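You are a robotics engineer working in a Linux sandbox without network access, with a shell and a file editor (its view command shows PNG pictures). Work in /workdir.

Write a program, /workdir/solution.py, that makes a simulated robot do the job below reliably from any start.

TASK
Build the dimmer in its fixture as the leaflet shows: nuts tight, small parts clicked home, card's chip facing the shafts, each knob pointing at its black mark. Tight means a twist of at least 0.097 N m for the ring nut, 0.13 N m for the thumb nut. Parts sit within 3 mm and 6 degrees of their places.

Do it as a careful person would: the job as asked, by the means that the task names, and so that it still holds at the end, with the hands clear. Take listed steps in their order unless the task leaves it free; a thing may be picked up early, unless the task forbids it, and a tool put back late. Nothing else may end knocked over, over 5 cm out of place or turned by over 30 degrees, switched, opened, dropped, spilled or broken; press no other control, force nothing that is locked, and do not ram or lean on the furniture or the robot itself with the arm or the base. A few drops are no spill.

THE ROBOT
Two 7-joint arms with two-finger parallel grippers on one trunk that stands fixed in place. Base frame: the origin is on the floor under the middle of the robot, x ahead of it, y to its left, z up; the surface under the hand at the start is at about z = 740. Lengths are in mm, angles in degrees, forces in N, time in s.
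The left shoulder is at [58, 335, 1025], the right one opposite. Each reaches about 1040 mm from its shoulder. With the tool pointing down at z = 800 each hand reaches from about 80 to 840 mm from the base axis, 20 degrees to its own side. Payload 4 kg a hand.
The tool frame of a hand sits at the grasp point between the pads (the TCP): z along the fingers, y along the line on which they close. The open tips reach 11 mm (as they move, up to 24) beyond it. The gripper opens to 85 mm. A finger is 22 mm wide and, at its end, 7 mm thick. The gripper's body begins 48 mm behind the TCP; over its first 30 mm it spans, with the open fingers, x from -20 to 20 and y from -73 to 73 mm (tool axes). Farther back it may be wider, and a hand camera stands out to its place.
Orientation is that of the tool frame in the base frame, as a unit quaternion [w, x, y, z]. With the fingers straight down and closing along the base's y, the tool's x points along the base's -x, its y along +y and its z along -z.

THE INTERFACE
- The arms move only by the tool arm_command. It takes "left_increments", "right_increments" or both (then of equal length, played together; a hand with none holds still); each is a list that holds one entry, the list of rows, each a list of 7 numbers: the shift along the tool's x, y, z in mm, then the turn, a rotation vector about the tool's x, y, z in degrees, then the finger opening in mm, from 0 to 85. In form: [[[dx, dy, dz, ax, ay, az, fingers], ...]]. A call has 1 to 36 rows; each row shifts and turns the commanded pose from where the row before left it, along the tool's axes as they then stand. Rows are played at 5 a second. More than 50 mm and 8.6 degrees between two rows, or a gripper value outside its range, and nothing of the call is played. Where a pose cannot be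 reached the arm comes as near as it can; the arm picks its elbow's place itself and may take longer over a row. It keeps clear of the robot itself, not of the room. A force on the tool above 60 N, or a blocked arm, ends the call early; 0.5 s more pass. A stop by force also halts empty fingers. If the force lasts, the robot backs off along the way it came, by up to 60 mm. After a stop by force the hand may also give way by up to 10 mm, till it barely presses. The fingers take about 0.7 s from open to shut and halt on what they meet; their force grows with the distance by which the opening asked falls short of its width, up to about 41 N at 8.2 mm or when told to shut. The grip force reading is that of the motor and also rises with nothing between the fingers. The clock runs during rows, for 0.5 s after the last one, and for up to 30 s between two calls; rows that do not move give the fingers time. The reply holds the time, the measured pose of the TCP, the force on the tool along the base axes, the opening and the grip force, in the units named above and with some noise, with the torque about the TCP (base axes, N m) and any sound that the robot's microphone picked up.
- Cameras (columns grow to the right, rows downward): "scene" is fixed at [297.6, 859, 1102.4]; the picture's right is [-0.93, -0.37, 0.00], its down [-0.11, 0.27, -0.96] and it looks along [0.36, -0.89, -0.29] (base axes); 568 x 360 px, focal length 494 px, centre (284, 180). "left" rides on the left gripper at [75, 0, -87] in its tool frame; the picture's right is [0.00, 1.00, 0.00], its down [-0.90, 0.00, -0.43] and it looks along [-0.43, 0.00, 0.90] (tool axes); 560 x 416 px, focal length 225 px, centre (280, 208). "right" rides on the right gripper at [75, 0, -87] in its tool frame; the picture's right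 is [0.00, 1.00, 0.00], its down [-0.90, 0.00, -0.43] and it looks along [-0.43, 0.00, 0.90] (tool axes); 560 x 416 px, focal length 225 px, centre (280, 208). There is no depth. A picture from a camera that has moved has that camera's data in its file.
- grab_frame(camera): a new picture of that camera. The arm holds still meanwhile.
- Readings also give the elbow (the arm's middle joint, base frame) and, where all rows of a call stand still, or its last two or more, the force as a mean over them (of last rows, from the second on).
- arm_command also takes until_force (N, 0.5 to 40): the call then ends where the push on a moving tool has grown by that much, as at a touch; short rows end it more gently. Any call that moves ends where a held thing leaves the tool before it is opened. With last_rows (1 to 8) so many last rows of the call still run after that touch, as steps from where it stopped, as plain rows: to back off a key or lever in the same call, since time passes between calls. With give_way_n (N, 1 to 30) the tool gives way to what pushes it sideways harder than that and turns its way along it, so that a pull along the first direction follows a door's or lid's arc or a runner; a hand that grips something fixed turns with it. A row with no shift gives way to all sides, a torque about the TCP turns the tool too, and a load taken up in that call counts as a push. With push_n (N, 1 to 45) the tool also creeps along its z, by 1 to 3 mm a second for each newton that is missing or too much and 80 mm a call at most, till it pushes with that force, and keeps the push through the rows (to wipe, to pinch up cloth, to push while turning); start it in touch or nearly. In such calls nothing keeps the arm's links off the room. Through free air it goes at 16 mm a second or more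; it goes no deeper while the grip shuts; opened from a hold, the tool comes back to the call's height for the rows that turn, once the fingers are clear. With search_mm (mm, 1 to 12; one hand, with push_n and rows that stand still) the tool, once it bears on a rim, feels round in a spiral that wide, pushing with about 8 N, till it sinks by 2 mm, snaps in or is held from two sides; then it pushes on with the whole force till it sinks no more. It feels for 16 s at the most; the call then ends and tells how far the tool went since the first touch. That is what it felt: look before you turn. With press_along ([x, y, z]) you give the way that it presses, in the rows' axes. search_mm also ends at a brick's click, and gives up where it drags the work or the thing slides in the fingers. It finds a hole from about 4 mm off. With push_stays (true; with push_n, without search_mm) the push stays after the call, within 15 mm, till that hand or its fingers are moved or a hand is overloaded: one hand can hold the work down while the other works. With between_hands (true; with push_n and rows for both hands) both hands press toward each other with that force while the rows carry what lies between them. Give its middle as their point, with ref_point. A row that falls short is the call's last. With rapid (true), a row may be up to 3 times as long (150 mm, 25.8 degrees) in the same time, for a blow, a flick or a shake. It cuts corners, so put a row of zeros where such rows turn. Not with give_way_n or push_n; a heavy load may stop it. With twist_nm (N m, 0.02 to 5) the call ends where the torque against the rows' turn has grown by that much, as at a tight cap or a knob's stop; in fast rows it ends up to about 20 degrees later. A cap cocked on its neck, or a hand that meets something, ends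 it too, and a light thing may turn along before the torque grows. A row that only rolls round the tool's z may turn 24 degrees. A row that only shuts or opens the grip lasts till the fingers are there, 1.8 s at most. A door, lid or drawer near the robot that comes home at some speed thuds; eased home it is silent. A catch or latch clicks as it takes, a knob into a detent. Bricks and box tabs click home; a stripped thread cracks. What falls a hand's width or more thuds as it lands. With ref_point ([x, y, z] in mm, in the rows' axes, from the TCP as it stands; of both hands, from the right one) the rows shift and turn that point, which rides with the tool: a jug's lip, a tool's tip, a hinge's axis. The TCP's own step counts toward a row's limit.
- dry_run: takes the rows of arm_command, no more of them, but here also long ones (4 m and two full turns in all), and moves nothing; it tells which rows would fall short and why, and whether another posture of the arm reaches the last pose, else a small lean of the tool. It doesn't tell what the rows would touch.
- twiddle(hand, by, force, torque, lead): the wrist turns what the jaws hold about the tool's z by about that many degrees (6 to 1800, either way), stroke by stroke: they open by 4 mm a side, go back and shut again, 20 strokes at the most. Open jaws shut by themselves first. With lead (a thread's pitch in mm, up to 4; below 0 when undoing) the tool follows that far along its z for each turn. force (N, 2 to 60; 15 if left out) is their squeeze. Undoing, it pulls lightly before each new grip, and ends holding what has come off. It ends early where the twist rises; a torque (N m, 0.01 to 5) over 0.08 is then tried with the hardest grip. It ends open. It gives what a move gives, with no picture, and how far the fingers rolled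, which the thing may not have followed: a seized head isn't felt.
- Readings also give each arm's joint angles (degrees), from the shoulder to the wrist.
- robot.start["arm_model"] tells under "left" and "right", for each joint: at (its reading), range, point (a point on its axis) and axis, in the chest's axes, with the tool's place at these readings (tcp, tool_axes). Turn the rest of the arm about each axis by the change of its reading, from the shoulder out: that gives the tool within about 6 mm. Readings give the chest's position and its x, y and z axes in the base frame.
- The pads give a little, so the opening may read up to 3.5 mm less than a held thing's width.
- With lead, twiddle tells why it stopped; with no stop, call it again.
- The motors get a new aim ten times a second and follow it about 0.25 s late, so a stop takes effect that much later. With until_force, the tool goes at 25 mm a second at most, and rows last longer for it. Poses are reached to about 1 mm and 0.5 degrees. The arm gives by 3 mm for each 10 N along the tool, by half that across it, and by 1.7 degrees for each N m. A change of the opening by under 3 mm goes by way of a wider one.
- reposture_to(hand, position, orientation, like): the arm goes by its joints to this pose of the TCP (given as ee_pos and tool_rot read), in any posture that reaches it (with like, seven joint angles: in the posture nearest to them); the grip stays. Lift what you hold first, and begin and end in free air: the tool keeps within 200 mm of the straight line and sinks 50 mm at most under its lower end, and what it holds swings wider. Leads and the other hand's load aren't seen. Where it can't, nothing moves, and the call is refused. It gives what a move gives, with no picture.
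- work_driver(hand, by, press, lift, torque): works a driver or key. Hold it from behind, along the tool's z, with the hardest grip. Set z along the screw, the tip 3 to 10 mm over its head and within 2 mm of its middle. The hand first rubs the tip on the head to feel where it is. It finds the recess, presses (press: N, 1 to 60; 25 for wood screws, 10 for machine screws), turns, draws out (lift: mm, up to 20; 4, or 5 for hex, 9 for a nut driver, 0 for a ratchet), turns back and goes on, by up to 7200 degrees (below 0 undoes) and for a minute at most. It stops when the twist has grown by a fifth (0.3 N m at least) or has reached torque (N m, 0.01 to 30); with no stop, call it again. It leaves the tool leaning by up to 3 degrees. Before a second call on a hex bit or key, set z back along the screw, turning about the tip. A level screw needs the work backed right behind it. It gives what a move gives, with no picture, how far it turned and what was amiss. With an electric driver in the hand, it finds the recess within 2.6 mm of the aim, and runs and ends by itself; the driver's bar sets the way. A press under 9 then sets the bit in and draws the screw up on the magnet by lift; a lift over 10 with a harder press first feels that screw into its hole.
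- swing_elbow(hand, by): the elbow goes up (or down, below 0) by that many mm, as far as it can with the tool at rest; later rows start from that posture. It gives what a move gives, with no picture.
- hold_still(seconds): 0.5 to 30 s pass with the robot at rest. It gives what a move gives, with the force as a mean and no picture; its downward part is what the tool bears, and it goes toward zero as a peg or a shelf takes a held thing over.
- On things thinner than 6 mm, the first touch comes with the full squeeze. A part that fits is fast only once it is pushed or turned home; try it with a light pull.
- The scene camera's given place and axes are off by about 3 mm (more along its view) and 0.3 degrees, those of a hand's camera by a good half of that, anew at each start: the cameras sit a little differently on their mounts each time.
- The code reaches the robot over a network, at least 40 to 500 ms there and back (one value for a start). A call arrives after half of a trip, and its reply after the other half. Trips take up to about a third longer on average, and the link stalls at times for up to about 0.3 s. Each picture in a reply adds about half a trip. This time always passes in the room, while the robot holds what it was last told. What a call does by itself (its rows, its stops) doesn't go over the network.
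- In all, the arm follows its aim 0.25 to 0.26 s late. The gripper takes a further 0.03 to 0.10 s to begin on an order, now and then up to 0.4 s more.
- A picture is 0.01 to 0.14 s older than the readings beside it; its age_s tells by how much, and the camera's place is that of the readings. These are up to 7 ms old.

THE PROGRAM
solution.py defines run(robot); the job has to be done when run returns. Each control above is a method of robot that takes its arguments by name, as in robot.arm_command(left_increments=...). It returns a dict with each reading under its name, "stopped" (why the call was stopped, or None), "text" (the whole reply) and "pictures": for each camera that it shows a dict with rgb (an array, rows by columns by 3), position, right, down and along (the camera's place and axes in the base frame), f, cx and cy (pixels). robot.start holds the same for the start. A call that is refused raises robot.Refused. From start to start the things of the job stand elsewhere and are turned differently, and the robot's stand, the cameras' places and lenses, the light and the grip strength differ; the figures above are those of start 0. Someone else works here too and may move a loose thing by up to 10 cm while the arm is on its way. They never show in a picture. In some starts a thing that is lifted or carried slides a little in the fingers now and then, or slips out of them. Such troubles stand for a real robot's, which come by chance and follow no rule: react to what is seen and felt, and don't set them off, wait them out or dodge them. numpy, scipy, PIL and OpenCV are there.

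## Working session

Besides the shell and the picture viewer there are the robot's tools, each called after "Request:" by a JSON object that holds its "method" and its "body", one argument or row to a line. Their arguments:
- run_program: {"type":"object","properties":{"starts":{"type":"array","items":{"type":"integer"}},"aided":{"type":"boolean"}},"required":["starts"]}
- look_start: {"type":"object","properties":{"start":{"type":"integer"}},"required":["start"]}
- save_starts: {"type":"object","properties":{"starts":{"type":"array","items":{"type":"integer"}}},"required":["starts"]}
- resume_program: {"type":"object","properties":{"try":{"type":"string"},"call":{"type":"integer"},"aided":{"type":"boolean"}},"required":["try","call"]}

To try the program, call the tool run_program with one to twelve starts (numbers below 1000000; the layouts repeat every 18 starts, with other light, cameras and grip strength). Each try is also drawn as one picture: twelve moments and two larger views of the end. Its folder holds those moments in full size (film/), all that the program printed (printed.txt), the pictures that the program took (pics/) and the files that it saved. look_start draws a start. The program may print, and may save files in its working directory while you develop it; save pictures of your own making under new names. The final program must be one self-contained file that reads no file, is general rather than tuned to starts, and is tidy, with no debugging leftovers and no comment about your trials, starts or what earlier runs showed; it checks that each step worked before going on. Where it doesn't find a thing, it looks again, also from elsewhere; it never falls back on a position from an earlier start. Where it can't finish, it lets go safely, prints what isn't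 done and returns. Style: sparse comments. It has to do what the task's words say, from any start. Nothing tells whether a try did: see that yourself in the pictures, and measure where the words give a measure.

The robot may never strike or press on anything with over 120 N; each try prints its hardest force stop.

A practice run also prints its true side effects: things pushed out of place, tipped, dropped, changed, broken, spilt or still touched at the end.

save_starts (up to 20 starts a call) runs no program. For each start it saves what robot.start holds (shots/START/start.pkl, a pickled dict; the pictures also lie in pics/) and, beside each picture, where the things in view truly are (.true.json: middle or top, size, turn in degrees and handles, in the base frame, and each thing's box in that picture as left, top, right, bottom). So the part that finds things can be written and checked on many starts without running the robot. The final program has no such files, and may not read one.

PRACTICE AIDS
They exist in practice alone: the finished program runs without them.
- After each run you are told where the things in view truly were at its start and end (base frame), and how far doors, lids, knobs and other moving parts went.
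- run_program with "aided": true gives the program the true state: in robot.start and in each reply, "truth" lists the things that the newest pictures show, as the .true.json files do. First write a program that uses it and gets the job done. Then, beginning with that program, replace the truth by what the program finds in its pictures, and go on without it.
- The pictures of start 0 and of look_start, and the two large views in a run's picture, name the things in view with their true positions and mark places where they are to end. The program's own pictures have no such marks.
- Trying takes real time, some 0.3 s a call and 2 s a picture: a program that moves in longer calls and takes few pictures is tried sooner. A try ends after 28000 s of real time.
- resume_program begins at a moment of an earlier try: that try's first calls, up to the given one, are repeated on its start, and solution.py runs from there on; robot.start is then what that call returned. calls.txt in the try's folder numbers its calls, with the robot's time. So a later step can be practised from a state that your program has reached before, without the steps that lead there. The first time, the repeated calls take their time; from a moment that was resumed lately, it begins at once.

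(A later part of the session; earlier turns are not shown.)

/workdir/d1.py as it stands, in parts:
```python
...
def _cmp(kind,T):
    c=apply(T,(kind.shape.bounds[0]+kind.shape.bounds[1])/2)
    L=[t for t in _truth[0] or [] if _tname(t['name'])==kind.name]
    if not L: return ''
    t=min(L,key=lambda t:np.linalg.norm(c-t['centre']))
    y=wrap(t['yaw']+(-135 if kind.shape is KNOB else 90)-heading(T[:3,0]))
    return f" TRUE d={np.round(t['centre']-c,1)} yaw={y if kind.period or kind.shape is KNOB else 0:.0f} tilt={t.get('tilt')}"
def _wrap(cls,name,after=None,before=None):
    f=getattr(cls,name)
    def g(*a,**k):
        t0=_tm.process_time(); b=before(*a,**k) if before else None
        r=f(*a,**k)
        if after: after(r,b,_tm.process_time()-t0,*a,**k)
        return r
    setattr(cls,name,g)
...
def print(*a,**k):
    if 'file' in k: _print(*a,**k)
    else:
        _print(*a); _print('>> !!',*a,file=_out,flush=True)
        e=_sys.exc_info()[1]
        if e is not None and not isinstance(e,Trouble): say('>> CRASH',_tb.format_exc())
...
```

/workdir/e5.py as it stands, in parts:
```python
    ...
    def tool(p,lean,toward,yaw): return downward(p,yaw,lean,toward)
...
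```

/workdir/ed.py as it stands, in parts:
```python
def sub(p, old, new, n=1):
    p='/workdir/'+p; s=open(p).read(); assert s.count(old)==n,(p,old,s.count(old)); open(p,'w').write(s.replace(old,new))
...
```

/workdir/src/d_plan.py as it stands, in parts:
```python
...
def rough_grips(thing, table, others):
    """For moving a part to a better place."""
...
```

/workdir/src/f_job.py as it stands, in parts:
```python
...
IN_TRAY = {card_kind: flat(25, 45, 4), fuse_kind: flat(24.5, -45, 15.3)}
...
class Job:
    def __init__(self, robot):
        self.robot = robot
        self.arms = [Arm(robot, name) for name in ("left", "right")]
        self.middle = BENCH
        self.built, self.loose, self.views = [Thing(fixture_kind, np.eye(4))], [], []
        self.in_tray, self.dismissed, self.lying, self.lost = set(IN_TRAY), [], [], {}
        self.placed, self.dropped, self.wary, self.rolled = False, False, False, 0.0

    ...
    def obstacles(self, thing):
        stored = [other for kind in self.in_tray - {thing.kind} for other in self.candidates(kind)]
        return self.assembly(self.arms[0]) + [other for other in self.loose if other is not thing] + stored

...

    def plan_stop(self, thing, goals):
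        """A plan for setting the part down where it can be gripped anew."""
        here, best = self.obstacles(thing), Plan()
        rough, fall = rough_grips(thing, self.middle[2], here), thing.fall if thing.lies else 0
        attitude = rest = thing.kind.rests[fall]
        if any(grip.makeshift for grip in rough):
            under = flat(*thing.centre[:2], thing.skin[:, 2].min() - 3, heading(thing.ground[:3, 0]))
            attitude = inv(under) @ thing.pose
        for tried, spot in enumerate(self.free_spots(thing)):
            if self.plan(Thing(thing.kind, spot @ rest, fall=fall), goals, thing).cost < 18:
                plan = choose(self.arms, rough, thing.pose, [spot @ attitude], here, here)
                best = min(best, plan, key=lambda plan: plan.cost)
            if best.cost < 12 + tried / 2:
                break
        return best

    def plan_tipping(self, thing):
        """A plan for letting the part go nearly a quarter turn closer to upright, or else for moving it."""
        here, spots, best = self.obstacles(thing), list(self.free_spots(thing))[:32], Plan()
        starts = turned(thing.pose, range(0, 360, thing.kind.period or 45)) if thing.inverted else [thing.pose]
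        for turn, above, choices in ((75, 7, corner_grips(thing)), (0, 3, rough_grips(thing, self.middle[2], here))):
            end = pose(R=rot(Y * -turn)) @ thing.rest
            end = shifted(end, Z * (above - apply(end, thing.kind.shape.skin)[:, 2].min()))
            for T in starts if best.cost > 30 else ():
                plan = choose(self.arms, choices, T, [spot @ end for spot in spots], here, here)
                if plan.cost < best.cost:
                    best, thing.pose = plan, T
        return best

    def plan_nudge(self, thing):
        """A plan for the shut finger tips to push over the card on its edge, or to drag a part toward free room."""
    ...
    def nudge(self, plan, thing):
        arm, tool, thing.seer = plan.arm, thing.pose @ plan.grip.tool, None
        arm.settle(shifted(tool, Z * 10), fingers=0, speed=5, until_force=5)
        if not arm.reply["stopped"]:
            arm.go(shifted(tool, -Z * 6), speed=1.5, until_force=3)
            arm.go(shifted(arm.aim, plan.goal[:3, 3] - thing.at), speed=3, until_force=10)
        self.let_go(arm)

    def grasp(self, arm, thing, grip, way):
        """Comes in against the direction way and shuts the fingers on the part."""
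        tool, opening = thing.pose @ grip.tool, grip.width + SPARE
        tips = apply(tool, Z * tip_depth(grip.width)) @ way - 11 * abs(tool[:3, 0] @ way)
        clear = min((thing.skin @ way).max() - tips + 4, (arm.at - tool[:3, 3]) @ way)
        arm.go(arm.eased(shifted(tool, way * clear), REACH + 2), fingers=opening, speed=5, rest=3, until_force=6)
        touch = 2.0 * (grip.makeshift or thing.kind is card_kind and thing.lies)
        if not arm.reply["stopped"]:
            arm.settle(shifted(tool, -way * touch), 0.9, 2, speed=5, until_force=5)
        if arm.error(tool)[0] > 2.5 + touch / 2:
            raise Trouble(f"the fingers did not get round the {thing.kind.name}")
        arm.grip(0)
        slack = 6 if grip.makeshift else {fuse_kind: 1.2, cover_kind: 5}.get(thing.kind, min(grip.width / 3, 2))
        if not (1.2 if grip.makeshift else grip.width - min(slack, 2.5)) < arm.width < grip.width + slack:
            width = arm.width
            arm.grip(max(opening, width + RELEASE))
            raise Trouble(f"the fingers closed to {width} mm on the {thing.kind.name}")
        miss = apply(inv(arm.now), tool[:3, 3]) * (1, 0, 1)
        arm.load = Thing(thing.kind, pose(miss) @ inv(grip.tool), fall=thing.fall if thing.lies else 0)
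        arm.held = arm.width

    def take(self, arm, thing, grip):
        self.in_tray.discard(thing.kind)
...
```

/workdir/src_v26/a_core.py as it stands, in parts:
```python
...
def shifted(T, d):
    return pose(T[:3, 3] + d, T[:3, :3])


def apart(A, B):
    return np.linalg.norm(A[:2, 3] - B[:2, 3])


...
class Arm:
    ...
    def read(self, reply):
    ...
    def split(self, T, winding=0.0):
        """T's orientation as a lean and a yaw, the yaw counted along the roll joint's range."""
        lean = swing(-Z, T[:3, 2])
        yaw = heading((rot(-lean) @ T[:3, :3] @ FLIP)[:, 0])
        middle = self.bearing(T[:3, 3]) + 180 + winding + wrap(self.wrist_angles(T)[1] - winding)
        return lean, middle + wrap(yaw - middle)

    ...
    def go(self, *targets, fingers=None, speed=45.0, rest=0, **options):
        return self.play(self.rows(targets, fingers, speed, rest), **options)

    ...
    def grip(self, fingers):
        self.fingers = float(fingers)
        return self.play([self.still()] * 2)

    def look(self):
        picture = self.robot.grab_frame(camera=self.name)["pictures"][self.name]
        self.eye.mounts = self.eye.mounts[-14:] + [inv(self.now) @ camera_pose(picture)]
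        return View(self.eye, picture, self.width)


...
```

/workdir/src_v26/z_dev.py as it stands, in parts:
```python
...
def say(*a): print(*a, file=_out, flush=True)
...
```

View /workdir/v/a.png

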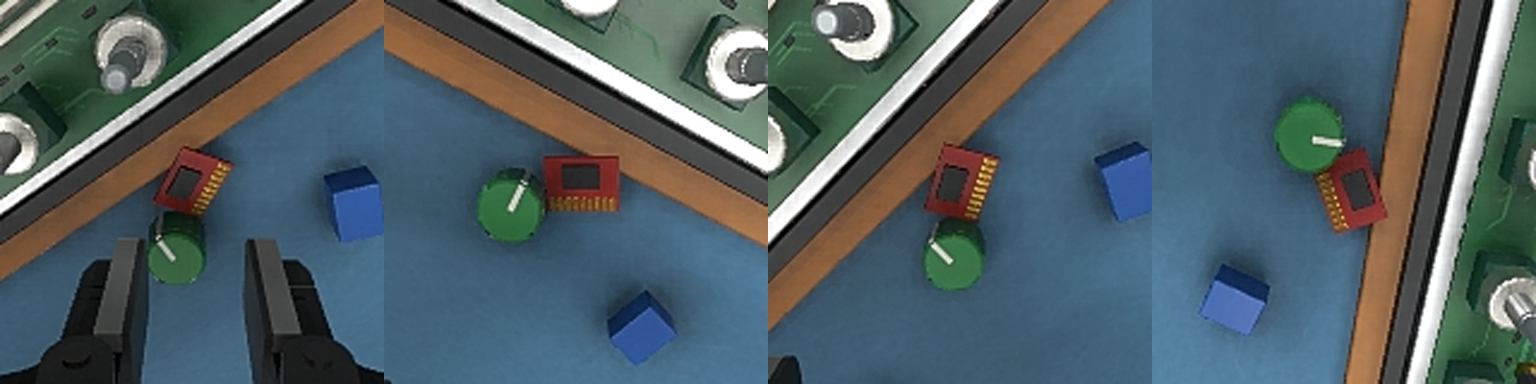

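```bash
cd /workdir && python - <<'EOF'
import glob,re
for d in sorted(glob.glob('runs/04[01]_*')):
    L=open(d+'/out.txt').read().split('\n')
    plan=None
    for i,l in enumerate(L):
        if l.startswith('>> plan'): plan=l
        if (l.startswith('>> grasp') and 'card' in l or 'fingers closed' in l and 'card' in l) and 'fall' in plan:
            bad='closed' in l
            ls=[re.sub(r'[\s,]+',' ',x) for x in L[i-5:i] if x.strip().startswith('#')]
            ls=ls[-3:-1] if bad else ls[-2:]
            s=[re.sub(r'.*t=\S+ \[ ?\S+ \S+ ','',x)[:48] for x in ls]
            if not s or 'w3.' in s[-1] or not s[0].startswith('7'): continue
            print(d[5:].replace('_start',''),'BAD' if bad else 'ok ',re.sub(r".*(fall\d.*?)\) cost=\S+ (\w)\w+ (w=\S+) lean=(\d+)( MAKE)?.*",r'\1 \2 \3 \4\5',plan).replace("'",'').ljust(28),' | '.join(s))
EOF
```

```text
0401002 ok  fall2, askew r w=20.0 98 MAKE 775.6] F[-0.1 -1.5 0.1] w29.1 g0.0 | 776.1] F[0.0 0.1 1.0] w19.4 g21.2
0401002 ok  fall2 r w=24.0 90            763.3] F[-0.4 -0.4 0.4] w33.2 g0.1 | 763.8] F[0.6 0.3 2.1] w24.1 g20.7
0401004 ok  fall2 r w=28.1 95 MAKE       763.7] F[-0.5 -0.4 -0.9] w37.2 g0.0 | 775.7] F[0.3 -0.1 14.7] w6.4 g26.9
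0401004 ok  fall2 r w=24.0 90            763.8] F[0.4 0.1 0.2] w33.4 g0.0 | 763.9] F[0.3 -0.3 0.3] w24.1 g27.5
0401005 ok  fall1, askew r w=30.3 99 MAKE 762.8] F[0.0 0.1 0.7] w39.1 g0.1 | 763.8] F[1.3 1.0 1.2] w25.1 g32.9
0401005 ok  fall1 l w=24.0 90            763.2] F[-0.1 1.9 2.0] w33.7 g0.1 | 764.1] F[-0.6 -1.1 4.3] w23.4 g32.7
0401006 ok  fall2 r w=19.0 90 MAKE       769.9] F[-0.3 0.0 0.6] w28.0 g0.1 | 770.3] F[-0.3 -1.6 2.1] w19.1 g43.9
0401006 ok  fall2 l w=24.0 90            763.5] F[-0.5 0.1 -0.4] w33.1 g0.0 | 764.0] F[0.5 1.2 2.9] w23.9 g43.9
0401007 ok  fall2, askew r w=19.3 86 MAKE 769.5] F[0.8 -0.8 2.9] w28.9 g0.0 | 770.3] F[-0.2 -0.6 4.1] w18.8 g41.3
0401007 ok  fall2 r w=24.0 90            763.7] F[-0.4 0.2 0.3] w33.0 g0.1 | 764.0] F[-0.1 -0.4 1.1] w24.2 g41.4
0401008 ok  fall2, askew r w=23.2 95 MAKE 770.8] F[-0.2 -0.9 -1.0] w32.4 g0.1 | 771.0] F[-0.5 -0.5 0.5] w19.1 g34.0
0401008 ok  fall2 r w=24.0 90            763.2] F[-0.2 0.0 0.3] w33.3 g0.2 | 764.0] F[0.0 1.2 1.7] w24.2 g33.7
0401010 ok  fall2 r w=28.1 90 MAKE       762.9] F[0.6 0.8 0.8] w36.8 g0.1 | 764.1] F[-2.9 0.1 2.8] w23.8 g27.0
0401010 ok  fall2 l w=24.0 90            763.8] F[0.4 -0.1 0.0] w33.3 g0.0 | 764.0] F[-0.1 -0.2 0.0] w24.1 g26.4
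0401012 ok  fall2, askew r w=19.9 98 MAKE 775.7] F[-0.4 -0.1 -0.3] w28.7 g0.1 | 776.1] F[-0.6 0.4 0.6] w19.1 g42.7
0401012 ok  fall2 l w=24.0 90            763.4] F[0.2 0.3 -0.1] w33.4 g0.1 | 764.1] F[-1.1 1.6 3.2] w24.1 g42.3
0401013 ok  fall2 r w=24.0 90            769.1] F[0.3 0.4 0.1] w33.3 g0.1 | 769.9] F[0.8 0.5 0.8] w23.8 g26.3
0411002 ok  fall1, askew r w=26.5 92 MAKE 764.6] F[-0.1 1.0 -0.1] w35.3 g0.1 | 767.7] F[0.5 -0.9 3.8] w11.6 g21.2
0411002 ok  fall1 r w=24.0 90            763.2] F[-0.3 0.4 0.6] w33.5 g0.1 | 764.1] F[0.4 1.9 2.0] w24.1 g20.6
0411002 ok  fall2 l w=24.0 90            763.6] F[0.3 0.7 -0.2] w33.4 g0.0 | 764.1] F[-0.9 1.1 1.3] w24.2 g20.8
0411002 ok  fall2 l w=24.0 90            763.5] F[1.1 -1.1 2.1] w33.3 g0.0 | 763.9] F[-0.2 0.9 3.7] w24.1 g20.7
0411003 ok  fall1, askew r w=18.9 105 MAKE 770.4] F[-0.5 -0.3 -1.4] w28.4 g0.0 | 770.5] F[-0.2 0.2 -0.3] w18.5 g39.8
0411003 BAD fall1 r w=24.0 90            763.6] F[-0.4 -0.4 -0.1] w33.0 g0.0 | 765.2] F[0.6 -2.0 4.2] w0.0 g29.7
0411003 BAD fall1 r w=24.0 90            763.2] F[0.3 -0.2 -0.3] w33.1 g0.0 | 765.1] F[0.1 -0.5 3.6] w0.0 g29.8
0411003 ok  fall1 r w=24.0 90            763.8] F[-0.4 0.7 0.1] w33.3 g0.1 | 764.0] F[-0.3 0.4 0.6] w23.8 g39.6
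0411003 ok  fall2 r w=24.0 90            763.4] F[-0.1 0.2 -1.0] w33.1 g0.0 | 764.0] F[0.5 -0.8 2.9] w24.2 g39.4
0411003 ok  fall2 r w=24.0 90            763.8] F[-0.3 0.4 0.0] w32.8 g0.1 | 764.1] F[0.4 0.0 0.6] w24.4 g39.8
0411004 BAD fall1 r w=24.6 90 MAKE       763.1] F[0.7 -0.8 -0.5] w33.1 g0.1 | 766.9] F[-2.6 0.3 5.3] w0.0 g18.2
0411004 BAD fall1 r w=24.6 90 MAKE       763.4] F[-0.9 0.4 0.2] w33.9 g0.0 | 767.1] F[-2.7 -0.2 5.7] w0.0 g18.1
0411004 BAD fall1 r w=24.6 90 MAKE       763.1] F[0.5 -0.5 0.5] w34.2 g0.5 | 767.1] F[-2.4 -0.2 7.4] w0.2 g18.1
0411004 BAD fall1 r w=24.6 90 MAKE       763.4] F[-0.8 0.6 0.0] w33.1 g0.0 | 767.4] F[-3.6 -0.8 6.5] w0.0 g17.9
0411004 BAD fall1 r w=24.6 90 MAKE       763.8] F[-0.2 0.1 0.7] w33.2 g0.0 | 767.2] F[-1.6 0.1 6.1] w0.4 g18.1
0411005 ok  fall2 r w=24.0 90 MAKE       767.8] F[0.3 0.1 0.4] w33.5 g0.1 | 768.0] F[-0.3 0.8 1.6] w24.1 g33.0
0411005 ok  fall2 l w=24.0 90            763.3] F[-0.3 1.8 1.5] w33.0 g0.1 | 763.9] F[-0.3 0.5 2.1] w23.8 g32.8
0411005 ok  fall1 l w=24.0 90            763.4] F[-0.5 -0.3 0.3] w33.1 g0.1 | 764.1] F[1.5 0.1 1.7] w24.1 g33.0
0411005 ok  fall2 l w=24.0 90            763.3] F[0.8 0.1 0.1] w33.1 g0.0 | 764.1] F[-0.8 -0.3 0.4] w24.1 g32.6
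0411005 ok  fall2 l w=19.0 90 MAKE       763.7] F[-0.7 -2.4 2.2] w28.0 g0.1 | 764.4] F[0.2 0.0 3.5] w18.6 g33.2
0411005 ok  fall2 l w=24.0 90            763.1] F[0.0 0.1 0.9] w32.8 g0.1 | 764.0] F[-1.5 -1.4 2.1] w23.9 g33.0
0411006 ok  fall2 r w=24.0 100 MAKE      768.7] F[-0.6 0.4 0.8] w33.5 g0.1 | 769.7] F[0.2 -0.8 2.7] w24.0 g43.5
0411006 ok  fall2 l w=24.0 90            763.4] F[-0.2 -0.3 0.0] w33.1 g0.0 | 764.2] F[1.8 1.2 1.9] w23.9 g43.6
0411006 ok  fall2 l w=24.0 90            763.4] F[-0.5 -0.1 0.6] w33.3 g0.1 | 763.9] F[0.9 -0.5 2.9] w24.3 g44.2
0411007 ok  fall2 r w=19.0 90 MAKE       769.6] F[1.0 0.3 0.6] w27.6 g0.0 | 769.9] F[0.0 -0.4 0.5] w18.9 g41.6
0411007 ok  fall2 r w=24.0 90            763.2] F[0.2 0.3 -0.8] w33.2 g0.1 | 764.1] F[0.1 2.2 1.6] w24.3 g41.6
0411007 ok  fall2 r w=24.0 90            763.8] F[0.5 -0.9 -0.2] w32.9 g0.1 | 764.2] F[-0.1 0.5 0.7] w24.3 g42.4
0411007 ok  fall2 r w=24.0 90            763.2] F[0.3 0.5 0.3] w33.4 g0.1 | 764.2] F[0.2 0.0 2.5] w24.3 g41.6
0411007 ok  fall1 l w=24.0 90            763.2] F[-1.6 1.3 3.1] w33.2 g0.2 | 764.1] F[-0.1 -1.2 3.1] w23.6 g41.8
0411008 ok  fall2, askew r w=22.5 97 MAKE 769.7] F[-0.3 -0.2 0.1] w31.3 g0.0 | 770.3] F[-0.5 0.0 0.6] w19.4 g33.5
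0411008 ok  fall2 r w=24.0 90            763.3] F[0.3 0.2 -0.3] w33.0 g0.1 | 764.1] F[0.5 0.3 1.7] w23.9 g34.0
0411008 ok  fall2 l w=24.0 90            764.1] F[-1.2 -0.1 0.4] w33.1 g0.1 | 764.1] F[1.1 0.5 -0.5] w24.1 g33.5
0411008 ok  fall2 l w=24.0 90            763.2] F[0.1 -0.6 0.0] w32.8 g0.0 | 764.0] F[-0.6 -0.3 2.3] w24.2 g33.8
0411009 ok  fall2 r w=24.0 90            768.1] F[0.1 -0.1 -0.5] w33.5 g0.1 | 767.8] F[-0.3 -0.1 -0.4] w24.0 g29.3
0411009 ok  fall2, askew r w=24.0 121 MAKE 763.2] F[0.9 0.0 1.5] w33.3 g0.1 | 764.2] F[-0.5 1.8 1.1] w23.9 g29.3
0411009 ok  fall2 r w=24.0 90            763.5] F[0.2 0.2 0.2] w32.9 g0.1 | 763.8] F[0.9 1.1 0.4] w24.2 g28.8
0411009 ok  fall2 r w=24.0 90            763.0] F[0.6 -0.9 2.3] w33.2 g0.1 | 764.1] F[-0.5 -0.4 4.5] w24.1 g29.0
0411010 ok  fall2 r w=24.0 90            768.2] F[-0.3 -0.9 2.8] w33.4 g0.1 | 767.8] F[-0.2 0.6 2.3] w23.9 g26.9
0411010 BAD fall2 l w=24.0 90            763.7] F[-0.1 -0.1 -0.1] w33.5 g0.1 | 764.0] F[0.4 0.0 1.7] w0.2 g19.7
0411010 ok  fall2 l w=24.0 90            763.3] F[0.2 0.7 0.5] w32.5 g0.0 | 764.1] F[0.1 -1.2 1.3] w24.0 g26.0
0411010 ok  fall2 l w=24.0 90            763.3] F[-0.2 -0.8 1.5] w33.1 g0.1 | 764.0] F[0.5 0.0 2.1] w23.9 g27.0
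0411011 ok  fall2 r w=24.6 90 MAKE       767.3] F[0.4 -0.4 -0.2] w33.0 g0.1 | 768.2] F[0.6 -0.2 1.6] w19.1 g42.4
0411011 ok  fall2 l w=24.0 90            763.7] F[0.0 0.9 -0.6] w33.2 g0.0 | 763.9] F[0.2 -0.8 0.6] w24.2 g43.2
0411012 ok  fall2 r w=24.0 90            767.1] F[-2.7 -0.6 3.7] w33.3 g0.1 | 768.0] F[0.6 -0.1 3.0] w23.9 g43.4
0411012 BAD fall2 l w=24.0 90            763.4] F[-0.2 0.7 -0.8] w33.0 g0.0 | 763.8] F[0.0 -0.1 1.7] w0.0 g32.2
0411012 ok  fall2 l w=24.0 90            763.5] F[0.2 -0.1 1.7] w33.1 g0.3 | 764.0] F[0.3 0.3 1.8] w24.0 g42.4
0411013 BAD fall2, askew r w=24.1 81 MAKE 767.4] F[0.4 -0.5 -0.6] w33.3 g0.0 | 768.8] F[-0.5 -0.5 2.2] w0.2 g18.8
0411013 ok  fall2, askew r w=22.4 81 MAKE 763.4] F[-0.6 -0.2 2.1] w31.5 g0.1 | 764.1] F[-1.6 0.8 2.8] w19.2 g25.8
0411013 ok  fall2 l w=24.0 90            763.3] F[-0.5 -0.2 0.2] w33.2 g0.0 | 763.9] F[-0.9 0.2 1.2] w24.0 g26.0
0411013 ok  fall2 r w=24.0 90 MAKE       763.4] F[0.1 0.4 1.8] w33.2 g0.4 | 764.0] F[0.4 1.0 3.0] w23.9 g25.3
0411013 ok  fall2 l w=24.0 90            763.3] F[0.0 -0.2 1.7] w32.8 g0.1 | 763.9] F[0.7 1.8 3.3] w23.9 g26.0
0411013 ok  fall2 l w=24.0 90            763.2] F[-0.2 -0.8 1.2] w32.9 g0.1 | 763.9] F[-0.7 0.3 2.3] w24.0 g25.7
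```

```bash
cd /workdir && cat > /tmp/e.py <<'EOF'
from ed import *
sub(F,'''self.in_tray, self.dismissed, self.lying, self.lost = set(IN_TRAY), [], [], {}''','''self.in_tray, self.dismissed, self.lying, self.missed, self.lost = set(IN_TRAY), [], [], [], {}''')
sub(F,'''        rough, fall = rough_grips(thing, self.middle[2], here), thing.fall if thing.lies else 0
''','''        rough, fall = self.untried_grips(thing), thing.fall if thing.lies else 0
''')
sub(F,'''(0, 3, rough_grips(thing, self.middle[2], here))):''','''(0, 3, self.untried_grips(thing))):''')
sub(F,'''    def plan_stop(self, thing, goals):''','''    def untried_grips(self, thing):
        """Grips for moving the part, without those that are like one that has just missed."""
        def tried(tool):
            return any(apart(tool, T) < 20 and abs(tool[:3, 1] @ T[:3, 1]) > 0.95 for T in self.missed)

        choices = rough_grips(thing, self.middle[2], self.obstacles(thing))
        return [grip for grip in choices if not tried(thing.pose @ grip.tool)]

    def plan_stop(self, thing, goals):''')
sub(F,'''        arm, tool, thing.seer = plan.arm, thing.pose @ plan.grip.tool, None
''','''        arm, tool, thing.seer, self.missed = plan.arm, thing.pose @ plan.grip.tool, None, []
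''')
sub(F,'''            arm.go(shifted(arm.aim, plan.goal[:3, 3] - thing.at), speed=3, until_force=10)
''','''            arm.go(shifted(arm.aim, -Z * 1.5), speed=1.5)
            arm.go(shifted(arm.aim, plan.goal[:3, 3] - thing.at - Z * 1.5), speed=3, until_force=12)
''')
sub(F,'''        touch = 2.0 * (grip.makeshift''','''        self.missed += [tool] * grip.makeshift
        touch = 2.0 * (grip.makeshift''')
sub(F,'''        arm.held = arm.width

    def take''','''        arm.held, self.missed = arm.width, []

    def take''')
EOF
PYTHONPATH=. python /tmp/e.py; grep -n "def apart" -A3 src/a_core.py; grep -n "def go(" -B22 -A8 src/a_core.py; grep -n "def play" -A25 src/a_core.py | head -50
cat > m38.py <<'EOF'
MODES={k:dict(skip=['cover','nut','lens','knob']+[['relay','fuse'],['relay','fuse'],['relay','card'],['card','fuse']][k%4],seed=101,slip={'card':'ramp','fuse':'ramp','relay':'ramp'}) for k in range(18)}
_nm=Job.next_move; _done=[]
def _nm2(j,t,g):
    if j.wary and not t.kind.large and t.kind not in j.in_tray and t.kind not in _done and t.score>.6:
        p=j.plan_nudge(t)
        if p.arm: return t,p,False
    return _nm(j,t,g)
Job.next_move=_nm2
def _after(r,b,dt,j,p,t):
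    _done.append(t.kind); p.arm.look(); say('>> NUDGED',_cmp(t.kind,t.pose))
_wrap(Job,'nudge',_after)
EOF
python build.py d1.py m38.py
```

```text
50:def apart(A, B):
51-    return np.linalg.norm(A[:2, 3] - B[:2, 3])
52-
53-
209-        miss = inv(self.aim) @ self.now
210-        far, turn = self.error(self.aim)
211-        self.cramped |= f"{self.name} hand out of reach" in reply["text"] and far + turn > 6 or self.joints[5] < -30
212-        if "on the row's line" in reply["text"] and any(rows[0][:3]):
213-            way = unit(np.array(rows[0][:3]))
214-            self.aim = self.aim @ pose(way * (way @ miss[:3, 3]))
215-        elif cut_short(reply) or "now the measured" in reply["text"]:
216-            self.aim = self.now
217-        elif pushing:
218-            self.aim = shifted(self.now, -Z * GIVE * self.force[2])
219-        elif np.linalg.norm(self.force) < 3 and not any(rows[-1][:6]):
220-            share = 0.35 if far < 2 and turn < 1 else 0.8
221-            self.aim = self.aim @ pose(share * miss[:3, 3], rot(share * rotvec(miss)))
222-
223-    def play(self, rows, **options):
224-        for i in range(0, len(rows), 36):
225-            reply = self.robot.arm_command(**{self.name + "_increments": [rows[i:i + 36]]}, **options)
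226-            self.follow(rows[i:i + 36], reply, "push_n" in options)
227-            if cut_short(reply):
228-                break
229-        return self.reply
230-
231:    def go(self, *targets, fingers=None, speed=45.0, rest=0, **options):
232-        return self.play(self.rows(targets, fingers, speed, rest), **options)
233-
234-    def error(self, T):
235-        return np.linalg.norm(T[:3, 3] - self.at), np.linalg.norm(rotvec(inv(self.now) @ T))
236-
237-    def settle(self, T, within=0.8, tries=3, **options):
238-        """Goes to T and corrects what the tool misses it by."""
239-        for _ in range(tries):
223:    def play(self, rows, **options):
224-        for i in range(0, len(rows), 36):
225-            reply = self.robot.arm_command(**{self.name + "_increments": [rows[i:i + 36]]}, **options)
226-            self.follow(rows[i:i + 36], reply, "push_n" in options)
227-            if cut_short(reply):
228-                break
229-        return self.reply
230-
231-    def go(self, *targets, fingers=None, speed=45.0, rest=0, **options):
232-        return self.play(self.rows(targets, fingers, speed, rest), **options)
233-
234-    def error(self, T):
235-        return np.linalg.norm(T[:3, 3] - self.at), np.linalg.norm(rotvec(inv(self.now) @ T))
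236-
237-    def settle(self, T, within=0.8, tries=3, **options):
238-        """Goes to T and corrects what the tool misses it by."""
239-        for _ in range(tries):
240-            self.go(T, rest=3, **options)
241-            far, turn = self.error(T)
242-            if self.reply["stopped"] or (far < within and turn < 0.8):
243-                break
244-
245-    def go_home(self):
246-        """Rises, and takes the posture that the arm had at the start."""
247-        position, orientation, like = (self.robot.start[f"{self.name}_{key}"]
248-                                       for key in ("ee_pos", "tool_rot", "joint angles"))
```

Request:
{"method": "run_program", "body": {
  "starts": [1002,1003,1004,1005,1006,1008,1009,1011],
  "aided": true
}}

```text
start 1002: the program ran to its end; ended at 381 s after 124 calls; force stops 0; side effects: none; picture: runs/042_start1002/film.png
truly, at the start (base frame, mm): dimmer board middle [742.0, 259.0, 764.0], turned -90.0 degrees; dimmer cover middle [725.0, -58.0, 755.0], turned -105.0 degrees; blue relay middle [466.0, -266.0, 749.0], turned -36.0 degrees; red driver card middle [614.0, -185.0, 753.0], turned -90.0 degrees; ceramic fuse middle [614.0, -275.0, 755.0], turned -90.0 degrees; ring nut middle [594.0, 382.0, 744.0], turned -144.0 degrees; red knob middle [656.0, 254.0, 749.0], turned 162.0 degrees; red lamp lens middle [519.0, -282.0, 749.0], turned 134.0 degrees; ring nut middle [597.0, 274.0, 744.0], turned -61.0 degrees; yellow knob middle [731.0, 398.0, 749.0], turned 144.0 degrees; yellow lamp lens middle [673.0, -232.0, 749.0], turned -4.0 degrees; ring nut middle [568.0, 325.0, 744.0], turned -76.0 degrees; green knob middle [751.0, 117.0, 749.0], turned -156.0 degrees; green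 lamp lens middle [516.0, 121.0, 749.0], turned 127.0 degrees; ring nut middle [445.0, 123.0, 744.0], turned 101.0 degrees; blue knob middle [641.0, 338.0, 749.0], turned -132.0 degrees
truly, at the end (base frame, mm): dimmer board middle [591.0, 40.0, 784.0], turned -90.0 degrees; dimmer cover middle [725.0, -58.0, 755.0], turned -105.0 degrees; blue relay middle [466.0, -266.0, 749.0], turned -36.0 degrees; red knob middle [656.0, 254.0, 749.0], turned 162.0 degrees; red lamp lens middle [519.0, -282.0, 749.0], turned 134.0 degrees; ring nut middle [597.0, 274.0, 744.0], turned -61.0 degrees; yellow knob middle [731.0, 398.0, 749.0], turned 144.0 degrees; ring nut middle [568.0, 325.0, 744.0], turned -76.0 degrees; green knob middle [751.0, 117.0, 749.0], turned -156.0 degrees; green lamp lens middle [516.0, 121.0, 749.0], turned 127.0 degrees; ring nut middle [445.0, 123.0, 744.0], turned 101.0 degrees; blue knob middle [641.0, 338.0, 749.0], turned -132.0 degrees; thumb nut middle [428.0, 228.0, 746.0], turned 160.0 degrees; thumb nut middle [460.0, 269.0, 746.0], turned -143.0 degrees; lead box middle [515.0, -475.0, 760.0], turned -2.0 degrees; blue lid middle [605.0, 585.0, 757.0], turned -90.0 degrees

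start 1003: the program ran to its end; ended at 624 s after 161 calls; force stops 0; side effects: none; picture: runs/042_start1003/film.png
truly, at the start (base frame, mm): dimmer board middle [825.0, 303.0, 764.0], turned 75.0 degrees; dimmer cover middle [647.0, 79.0, 755.0], turned 99.0 degrees; blue relay middle [454.0, -256.0, 749.0], turned 120.0 degrees; red driver card middle [564.0, -185.0, 753.0], turned -90.0 degrees; ceramic fuse middle [565.0, -275.0, 755.0], turned -90.0 degrees; ring nut middle [616.0, 349.0, 744.0], turned -126.0 degrees; red knob middle [639.0, 276.0, 749.0], turned -175.0 degrees; red lamp lens middle [515.0, -252.0, 753.0], turned 116.0 degrees; ring nut middle [563.0, 286.0, 744.0], turned 127.0 degrees; yellow knob middle [679.0, 330.0, 749.0], turned 166.0 degrees; yellow lamp lens middle [419.0, -350.0, 749.0], turned -61.0 degrees; ring nut middle [462.0, 203.0, 744.0], turned 70.0 degrees; green knob middle [621.0, 224.0, 749.0], turned 91.0 degrees; green lamp lens middle [449.0, -78.0, 749.0], turned -12.0 degrees; ring nut middle [404.0, 72.0, 744.0], turned 65.0 degrees; blue knob middle [435.0, 311.0, 749.0], turned 10.0 degrees
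truly, at the end (base frame, mm): dimmer board middle [541.0, 40.0, 784.0], turned -90.0 degrees; dimmer cover middle [647.0, 79.0, 755.0], turned 99.0 degrees; blue relay middle [454.0, -256.0, 749.0], turned 120.0 degrees; red driver card middle [553.0, 40.0, 771.0], turned -90.0 degrees; ring nut middle [616.0, 349.0, 744.0], turned -126.0 degrees; red lamp lens middle [515.0, -252.0, 753.0], turned 116.0 degrees; ring nut middle [563.0, 286.0, 744.0], turned 127.0 degrees; yellow knob middle [679.0, 330.0, 749.0], turned 166.0 degrees; yellow lamp lens middle [419.0, -350.0, 749.0], turned -61.0 degrees; ring nut middle [462.0, 203.0, 744.0], turned 70.0 degrees; green knob middle [621.0, 224.0, 749.0], turned 91.0 degrees; green lamp lens middle [449.0, -78.0, 749.0], turned -12.0 degrees; ring nut middle [404.0, 72.0, 744.0], turned 65.0 degrees; blue knob middle [435.0, 311.0, 749.0], turned 10.0 degrees; thumb nut middle [424.0, 393.0, 746.0], turned -180.0 degrees; thumb nut middle [413.0, 177.0, 746.0], turned -121.0 degrees

start 1004: the program ran to its end; ended at 630 s after 171 calls; force stops 0; side effects: none; picture: runs/042_start1004/film.png
truly, at the start (base frame, mm): dimmer board middle [824.0, 348.0, 764.0], turned 170.0 degrees; dimmer cover middle [744.0, 88.0, 755.0], turned 103.0 degrees; blue relay middle [569.0, -181.0, 749.0], turned 141.0 degrees; red driver card middle [664.0, -185.0, 753.0], turned -90.0 degrees; ceramic fuse middle [664.0, -275.0, 755.0], turned -90.0 degrees; ring nut middle [576.0, 304.0, 744.0], turned -173.0 degrees; red knob middle [772.0, 258.0, 749.0], turned -95.0 degrees; red lamp lens middle [489.0, 4.0, 749.0], turned 147.0 degrees; ring nut middle [538.0, 333.0, 744.0], turned -100.0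 degrees; yellow knob middle [736.0, 427.0, 749.0], turned 73.0 degrees; yellow lamp lens middle [775.0, -97.0, 749.0], turned -116.0 degrees; ring nut middle [543.0, 187.0, 744.0], turned -44.0 degrees; green knob middle [670.0, 277.0, 749.0], turned 25.0 degrees; green lamp lens middle [625.0, -303.0, 753.0], turned 119.0 degrees; ring nut middle [608.0, 228.0, 744.0], turned -105.0 degrees; blue knob middle [679.0, 327.0, 749.0], turned -89.0 degrees
truly, at the end (base frame, mm): dimmer board middle [640.0, 41.0, 784.0], turned -90.0 degrees; dimmer cover middle [744.0, 88.0, 755.0], turned 103.0 degrees; blue relay middle [569.0, -181.0, 749.0], turned 141.0 degrees; red driver card middle [652.0, 41.0, 771.0], turned -90.0 degrees; ceramic fuse middle [664.0, -275.0, 755.0], turned -90.0 degrees; ring nut middle [576.0, 304.0, 744.0], turned -173.0 degrees; red knob middle [772.0, 258.0, 749.0], turned -95.0 degrees; red lamp lens middle [489.0, 4.0, 749.0], turned 147.0 degrees; ring nut middle [538.0, 333.0, 744.0], turned -100.0 degrees; yellow knob middle [736.0, 427.0, 749.0], turned 73.0 degrees; yellow lamp lens middle [775.0, -97.0, 749.0], turned -116.0 degrees; ring nut middle [543.0, 187.0, 744.0], turned -44.0 degrees; green knob middle [670.0, 277.0, 749.0], turned 25.0 degrees; green lamp lens middle [625.0, -303.0, 753.0], turned 119.0 degrees; ring nut middle [608.0, 228.0, 744.0], turned -105.0 degrees; blue knob middle [679.0, 327.0, 749.0], turned -89.0 degrees

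start 1005: the program ran to its end; ended at 814 s after 228 calls; force stops 0; side effects: none; picture: runs/042_start1005/film.png
truly, at the start (base frame, mm): dimmer board middle [750.0, 64.0, 764.0], turned 67.0 degrees; dimmer cover middle [726.0, -211.0, 755.0], turned 113.0 degrees; blue relay middle [445.0, -128.0, 749.0], turned -39.0 degrees; red driver card middle [614.0, -335.0, 753.0], turned -90.0 degrees; ceramic fuse middle [614.0, -425.0, 755.0], turned -90.0 degrees; ring nut middle [589.0, 249.0, 744.0], turned -53.0 degrees; red knob middle [588.0, 115.0, 749.0], turned -88.0 degrees; red lamp lens middle [433.0, -193.0, 749.0], turned -100.0 degrees; ring nut middle [658.0, 194.0, 744.0], turned -43.0 degrees; yellow knob middle [544.0, 178.0, 749.0], turned 141.0 degrees; yellow lamp lens middle [468.0, -90.0, 749.0], turned 151.0 degrees; ring nut middle [511.0, 87.0, 744.0], turned 43.0 degrees; green knob middle [588.0, 60.0, 749.0], turned -35.0 degrees; green lamp lens middle [432.0, -431.0, 749.0], turned 105.0 degrees; ring nut middle [420.0, 89.0, 744.0], turned 114.0 degrees; blue knob middle [596.0, 180.0, 749.0], turned -127.0 degrees
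truly, at the end (base frame, mm): dimmer board middle [590.0, -111.0, 784.0], turned -90.0 degrees; dimmer cover middle [726.0, -211.0, 755.0], turned 113.0 degrees; blue relay middle [445.0, -128.0, 749.0], turned -39.0 degrees; red driver card middle [579.0, -275.0, 742.0], turned 88.0 degrees; ring nut middle [589.0, 249.0, 744.0], turned -53.0 degrees; red knob middle [588.0, 115.0, 749.0], turned -88.0 degrees; ring nut middle [658.0, 194.0, 744.0], turned -43.0 degrees; yellow knob middle [544.0, 178.0, 749.0], turned 141.0 degrees; yellow lamp lens middle [468.0, -90.0, 749.0], turned 151.0 degrees; ring nut middle [511.0, 87.0, 744.0], turned 43.0 degrees; green knob middle [588.0, 60.0, 749.0], turned -35.0 degrees; green lamp lens middle [432.0, -431.0, 749.0], turned 105.0 degrees; ring nut middle [420.0, 89.0, 744.0], turned 114.0 degrees; blue knob middle [596.0, 180.0, 749.0], turned -127.0 degrees; blue lamp lens middle [476.0, -257.0, 749.0], turned -101.0 degrees; thumb nut middle [442.0, 193.0, 746.0], turned -10.0 degrees

start 1006: the program ran to its end; ended at 461 s after 148 calls; force stops 0; side effects: none; picture: runs/042_start1006/film.png
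truly, at the start (base frame, mm): dimmer board middle [721.0, 233.0, 764.0], turned -104.0 degrees; dimmer cover middle [727.0, -64.0, 755.0], turned -92.0 degrees; blue relay middle [722.0, -247.0, 749.0], turned 88.0 degrees; red driver card middle [614.0, -285.0, 753.0], turned -90.0 degrees; ceramic fuse middle [615.0, -375.0, 755.0], turned -90.0 degrees; ring nut middle [457.0, 308.0, 744.0], turned 177.0 degrees; red knob middle [631.0, 145.0, 749.0], turned 165.0 degrees; red lamp lens middle [456.0, -276.0, 749.0], turned -93.0 degrees; ring nut middle [602.0, 275.0, 744.0], turned 48.0 degrees; yellow knob middle [559.0, 265.0, 749.0], turned -1.0 degrees; yellow lamp lens middle [764.0, -232.0, 749.0], turned -16.0 degrees; ring nut middle [430.0, 122.0, 744.0], turned 71.0 degrees; green knob middle [585.0, 149.0, 749.0], turned 12.0 degrees; green lamp lens middle [538.0, -469.0, 749.0], turned 16.0 degrees; ring nut middle [499.0, 42.0, 744.0], turned 0.0 degrees; blue knob middle [583.0, 196.0, 749.0], turned -95.0 degrees
truly, at the end (base frame, mm): dimmer board middle [591.0, -60.0, 784.0], turned -90.0 degrees; dimmer cover middle [727.0, -64.0, 755.0], turned -92.0 degrees; blue relay middle [604.0, -20.0, 771.0], turned 90.0 degrees; ceramic fuse middle [615.0, -375.0, 755.0], turned -90.0 degrees; ring nut middle [457.0, 308.0, 744.0], turned 177.0 degrees; red knob middle [631.0, 145.0, 749.0], turned 165.0 degrees; red lamp lens middle [456.0, -276.0, 749.0], turned -93.0 degrees; ring nut middle [602.0, 275.0, 744.0], turned 48.0 degrees; yellow knob middle [559.0, 265.0, 749.0], turned -1.0 degrees; ring nut middle [430.0, 122.0, 744.0], turned 71.0 degrees; green knob middle [585.0, 149.0, 749.0], turned 12.0 degrees; green lamp lens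 middle [538.0, -469.0, 749.0], turned 16.0 degrees; ring nut middle [499.0, 42.0, 744.0], turned 0.0 degrees; blue knob middle [583.0, 196.0, 749.0], turned -95.0 degrees; blue lamp lens middle [500.0, -235.0, 749.0], turned 87.0 degrees; thumb nut middle [542.0, 135.0, 746.0], turned 51.0 degrees

start 1008: the program ran to its end; ended at 432 s after 136 calls; force stops 0; side effects: none; picture: runs/042_start1008/film.png
truly, at the start (base frame, mm): dimmer board middle [781.0, 231.0, 764.0], turned 49.0 degrees; dimmer cover middle [766.0, -4.0, 755.0], turned 91.0 degrees; blue relay middle [829.0, -111.0, 749.0], turned 87.0 degrees; red driver card middle [664.0, -235.0, 753.0], turned -90.0 degrees; ceramic fuse middle [664.0, -325.0, 755.0], turned -90.0 degrees; ring nut middle [669.0, 379.0, 744.0], turned -116.0 degrees; red knob middle [565.0, 186.0, 749.0], turned -22.0 degrees; red lamp lens middle [605.0, -415.0, 749.0], turned -179.0 degrees; ring nut middle [525.0, 273.0, 744.0], turned -61.0 degrees; yellow knob middle [848.0, 357.0, 749.0], turned 140.0 degrees; yellow lamp lens middle [535.0, 22.0, 749.0], turned -60.0 degrees; ring nut middle [510.0, 131.0, 744.0], turned -62.0 degrees; green knob middle [666.0, 192.0, 749.0], turned 24.0 degrees; green lamp lens middle [631.0, 128.0, 755.0], turned 157.0 degrees; ring nut middle [509.0, 62.0, 744.0], turned -36.0 degrees; blue knob middle [610.0, 200.0, 749.0], turned 20.0 degrees
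truly, at the end (base frame, mm): dimmer board middle [640.0, -10.0, 784.0], turned -90.0 degrees; dimmer cover middle [766.0, -4.0, 755.0], turned 91.0 degrees; blue relay middle [829.0, -111.0, 749.0], turned 87.0 degrees; red driver card middle [652.0, -10.0, 771.0], turned -90.0 degrees; ring nut middle [669.0, 379.0, 744.0], turned -116.0 degrees; red knob middle [565.0, 186.0, 749.0], turned -22.0 degrees; red lamp lens middle [605.0, -415.0, 749.0], turned -179.0 degrees; ring nut middle [525.0, 273.0, 744.0], turned -61.0 degrees; yellow knob middle [848.0, 357.0, 749.0], turned 140.0 degrees; yellow lamp lens middle [535.0, 22.0, 749.0], turned -60.0 degrees; ring nut middle [510.0, 131.0, 744.0], turned -62.0 degrees; ring nut middle [509.0, 62.0, 744.0], turned -36.0 degrees; blue lamp lens middle [487.0, -304.0, 749.0], turned 173.0 degrees; thumb nut middle [589.0, 311.0, 746.0], turned 163.0 degrees; thumb nut middle [503.0, 230.0, 746.0], turned -114.0 degrees; lead box middle [565.0, -525.0, 760.0], turned -2.0 degrees

start 1009: the program ran to its end; ended at 321 s after 111 calls; force stops 0; side effects: none; picture: runs/042_start1009/film.png
truly, at the start (base frame, mm): dimmer board middle [786.0, 139.0, 764.0], turned 6.0 degrees; dimmer cover middle [784.0, -100.0, 755.0], turned 54.0 degrees; blue relay middle [801.0, -315.0, 749.0], turned -5.0 degrees; red driver card middle [664.0, -235.0, 753.0], turned -90.0 degrees; ring nut middle [634.0, 344.0, 744.0], turned 133.0 degrees; red knob middle [747.0, 209.0, 749.0], turned -99.0 degrees; red lamp lens middle [531.0, -22.0, 749.0], turned 157.0 degrees; ring nut middle [486.0, 202.0, 744.0], turned -97.0 degrees; yellow knob middle [604.0, 303.0, 749.0], turned -22.0 degrees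; yellow lamp lens middle [519.0, 40.0, 749.0], turned -8.0 degrees; ring nut middle [627.0, 239.0, 744.0], turned -142.0 degrees; green knob middle [676.0, 218.0, 749.0], turned 32.0 degrees; green lamp lens middle [488.0, 59.0, 749.0], turned 145.0 degrees; ring nut middle [597.0, 194.0, 744.0], turned -171.0 degrees; blue knob middle [671.0, 290.0, 749.0], turned -105.0 degrees; blue lamp lens middle [512.0, -218.0, 749.0], turned 86.0 degrees
truly, at the end (base frame, mm): dimmer board middle [640.0, -11.0, 784.0], turned -90.0 degrees; dimmer cover middle [784.0, -100.0, 755.0], turned 54.0 degrees; blue relay middle [654.0, 29.0, 771.0], turned 90.0 degrees; red driver card middle [664.0, -235.0, 753.0], turned -90.0 degrees; ring nut middle [634.0, 344.0, 744.0], turned 133.0 degrees; red knob middle [747.0, 209.0, 749.0], turned -99.0 degrees; red lamp lens middle [531.0, -22.0, 749.0], turned 157.0 degrees; ring nut middle [486.0, 202.0, 744.0], turned -97.0 degrees; yellow knob middle [604.0, 303.0, 749.0], turned -22.0 degrees; yellow lamp lens middle [519.0, 40.0, 749.0], turned -8.0 degrees; ring nut middle [627.0, 239.0, 744.0], turned -142.0 degrees; green knob middle [676.0, 218.0, 749.0], turned 32.0 degrees; green lamp lens middle [488.0, 59.0, 749.0], turned 145.0 degrees; ring nut middle [597.0, 194.0, 744.0], turned -171.0 degrees; blue knob middle [671.0, 290.0, 749.0], turned -105.0 degrees; blue lamp lens middle [512.0, -218.0, 749.0], turned 86.0 degrees

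start 1011: the program ran to its end; ended at 483 s after 136 calls; force stops 0; side effects: none; picture: runs/042_start1011/film.png
truly, at the start (base frame, mm): dimmer board middle [879.0, 247.0, 764.0], turned -35.0 degrees; dimmer cover middle [898.0, -93.0, 755.0], turned -73.0 degrees; blue relay middle [647.0, -53.0, 749.0], turned 161.0 degrees; red driver card middle [764.0, -235.0, 753.0], turned -90.0 degrees; ceramic fuse middle [764.0, -325.0, 755.0], turned -90.0 degrees; ring nut middle [726.0, 282.0, 744.0], turned 6.0 degrees; red knob middle [671.0, 180.0, 749.0], turned 99.0 degrees; red lamp lens middle [598.0, -399.0, 749.0], turned 0.0 degrees; ring nut middle [710.0, 344.0, 744.0], turned -112.0 degrees; yellow knob middle [784.0, 346.0, 749.0], turned -24.0 degrees; yellow lamp lens middle [578.0, -343.0, 749.0], turned -117.0 degrees; ring nut middle [682.0, 231.0, 744.0], turned -88.0 degrees; green knob middle [666.0, 4.0, 749.0], turned 134.0 degrees; green lamp lens middle [634.0, 76.0, 749.0], turned 168.0 degrees; ring nut middle [584.0, 109.0, 744.0], turned -89.0 degrees; blue knob middle [643.0, 268.0, 749.0], turned -96.0 degrees
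truly, at the end (base frame, mm): dimmer board middle [741.0, -11.0, 784.0], turned -90.0 degrees; dimmer cover middle [898.0, -93.0, 755.0], turned -73.0 degrees; blue relay middle [647.0, -53.0, 749.0], turned 161.0 degrees; red driver card middle [753.0, -11.0, 771.0], turned -90.0 degrees; ring nut middle [726.0, 282.0, 744.0], turned 6.0 degrees; red knob middle [671.0, 180.0, 749.0], turned 99.0 degrees; red lamp lens middle [598.0, -399.0, 749.0], turned 0.0 degrees; ring nut middle [710.0, 344.0, 744.0], turned -112.0 degrees; yellow knob middle [784.0, 346.0, 749.0], turned -24.0 degrees; yellow lamp lens middle [578.0, -343.0, 749.0], turned -117.0 degrees; ring nut middle [682.0, 231.0, 744.0], turned -88.0 degrees; green knob middle [666.0, 4.0, 749.0], turned 134.0 degrees; green lamp lens middle [634.0, 76.0, 749.0], turned 168.0 degrees; ring nut middle [584.0, 109.0, 744.0], turned -89.0 degrees; blue knob middle [643.0, 268.0, 749.0], turned -96.0 degrees; blue lamp lens middle [658.0, -360.0, 749.0], turned 103.0 degrees
```

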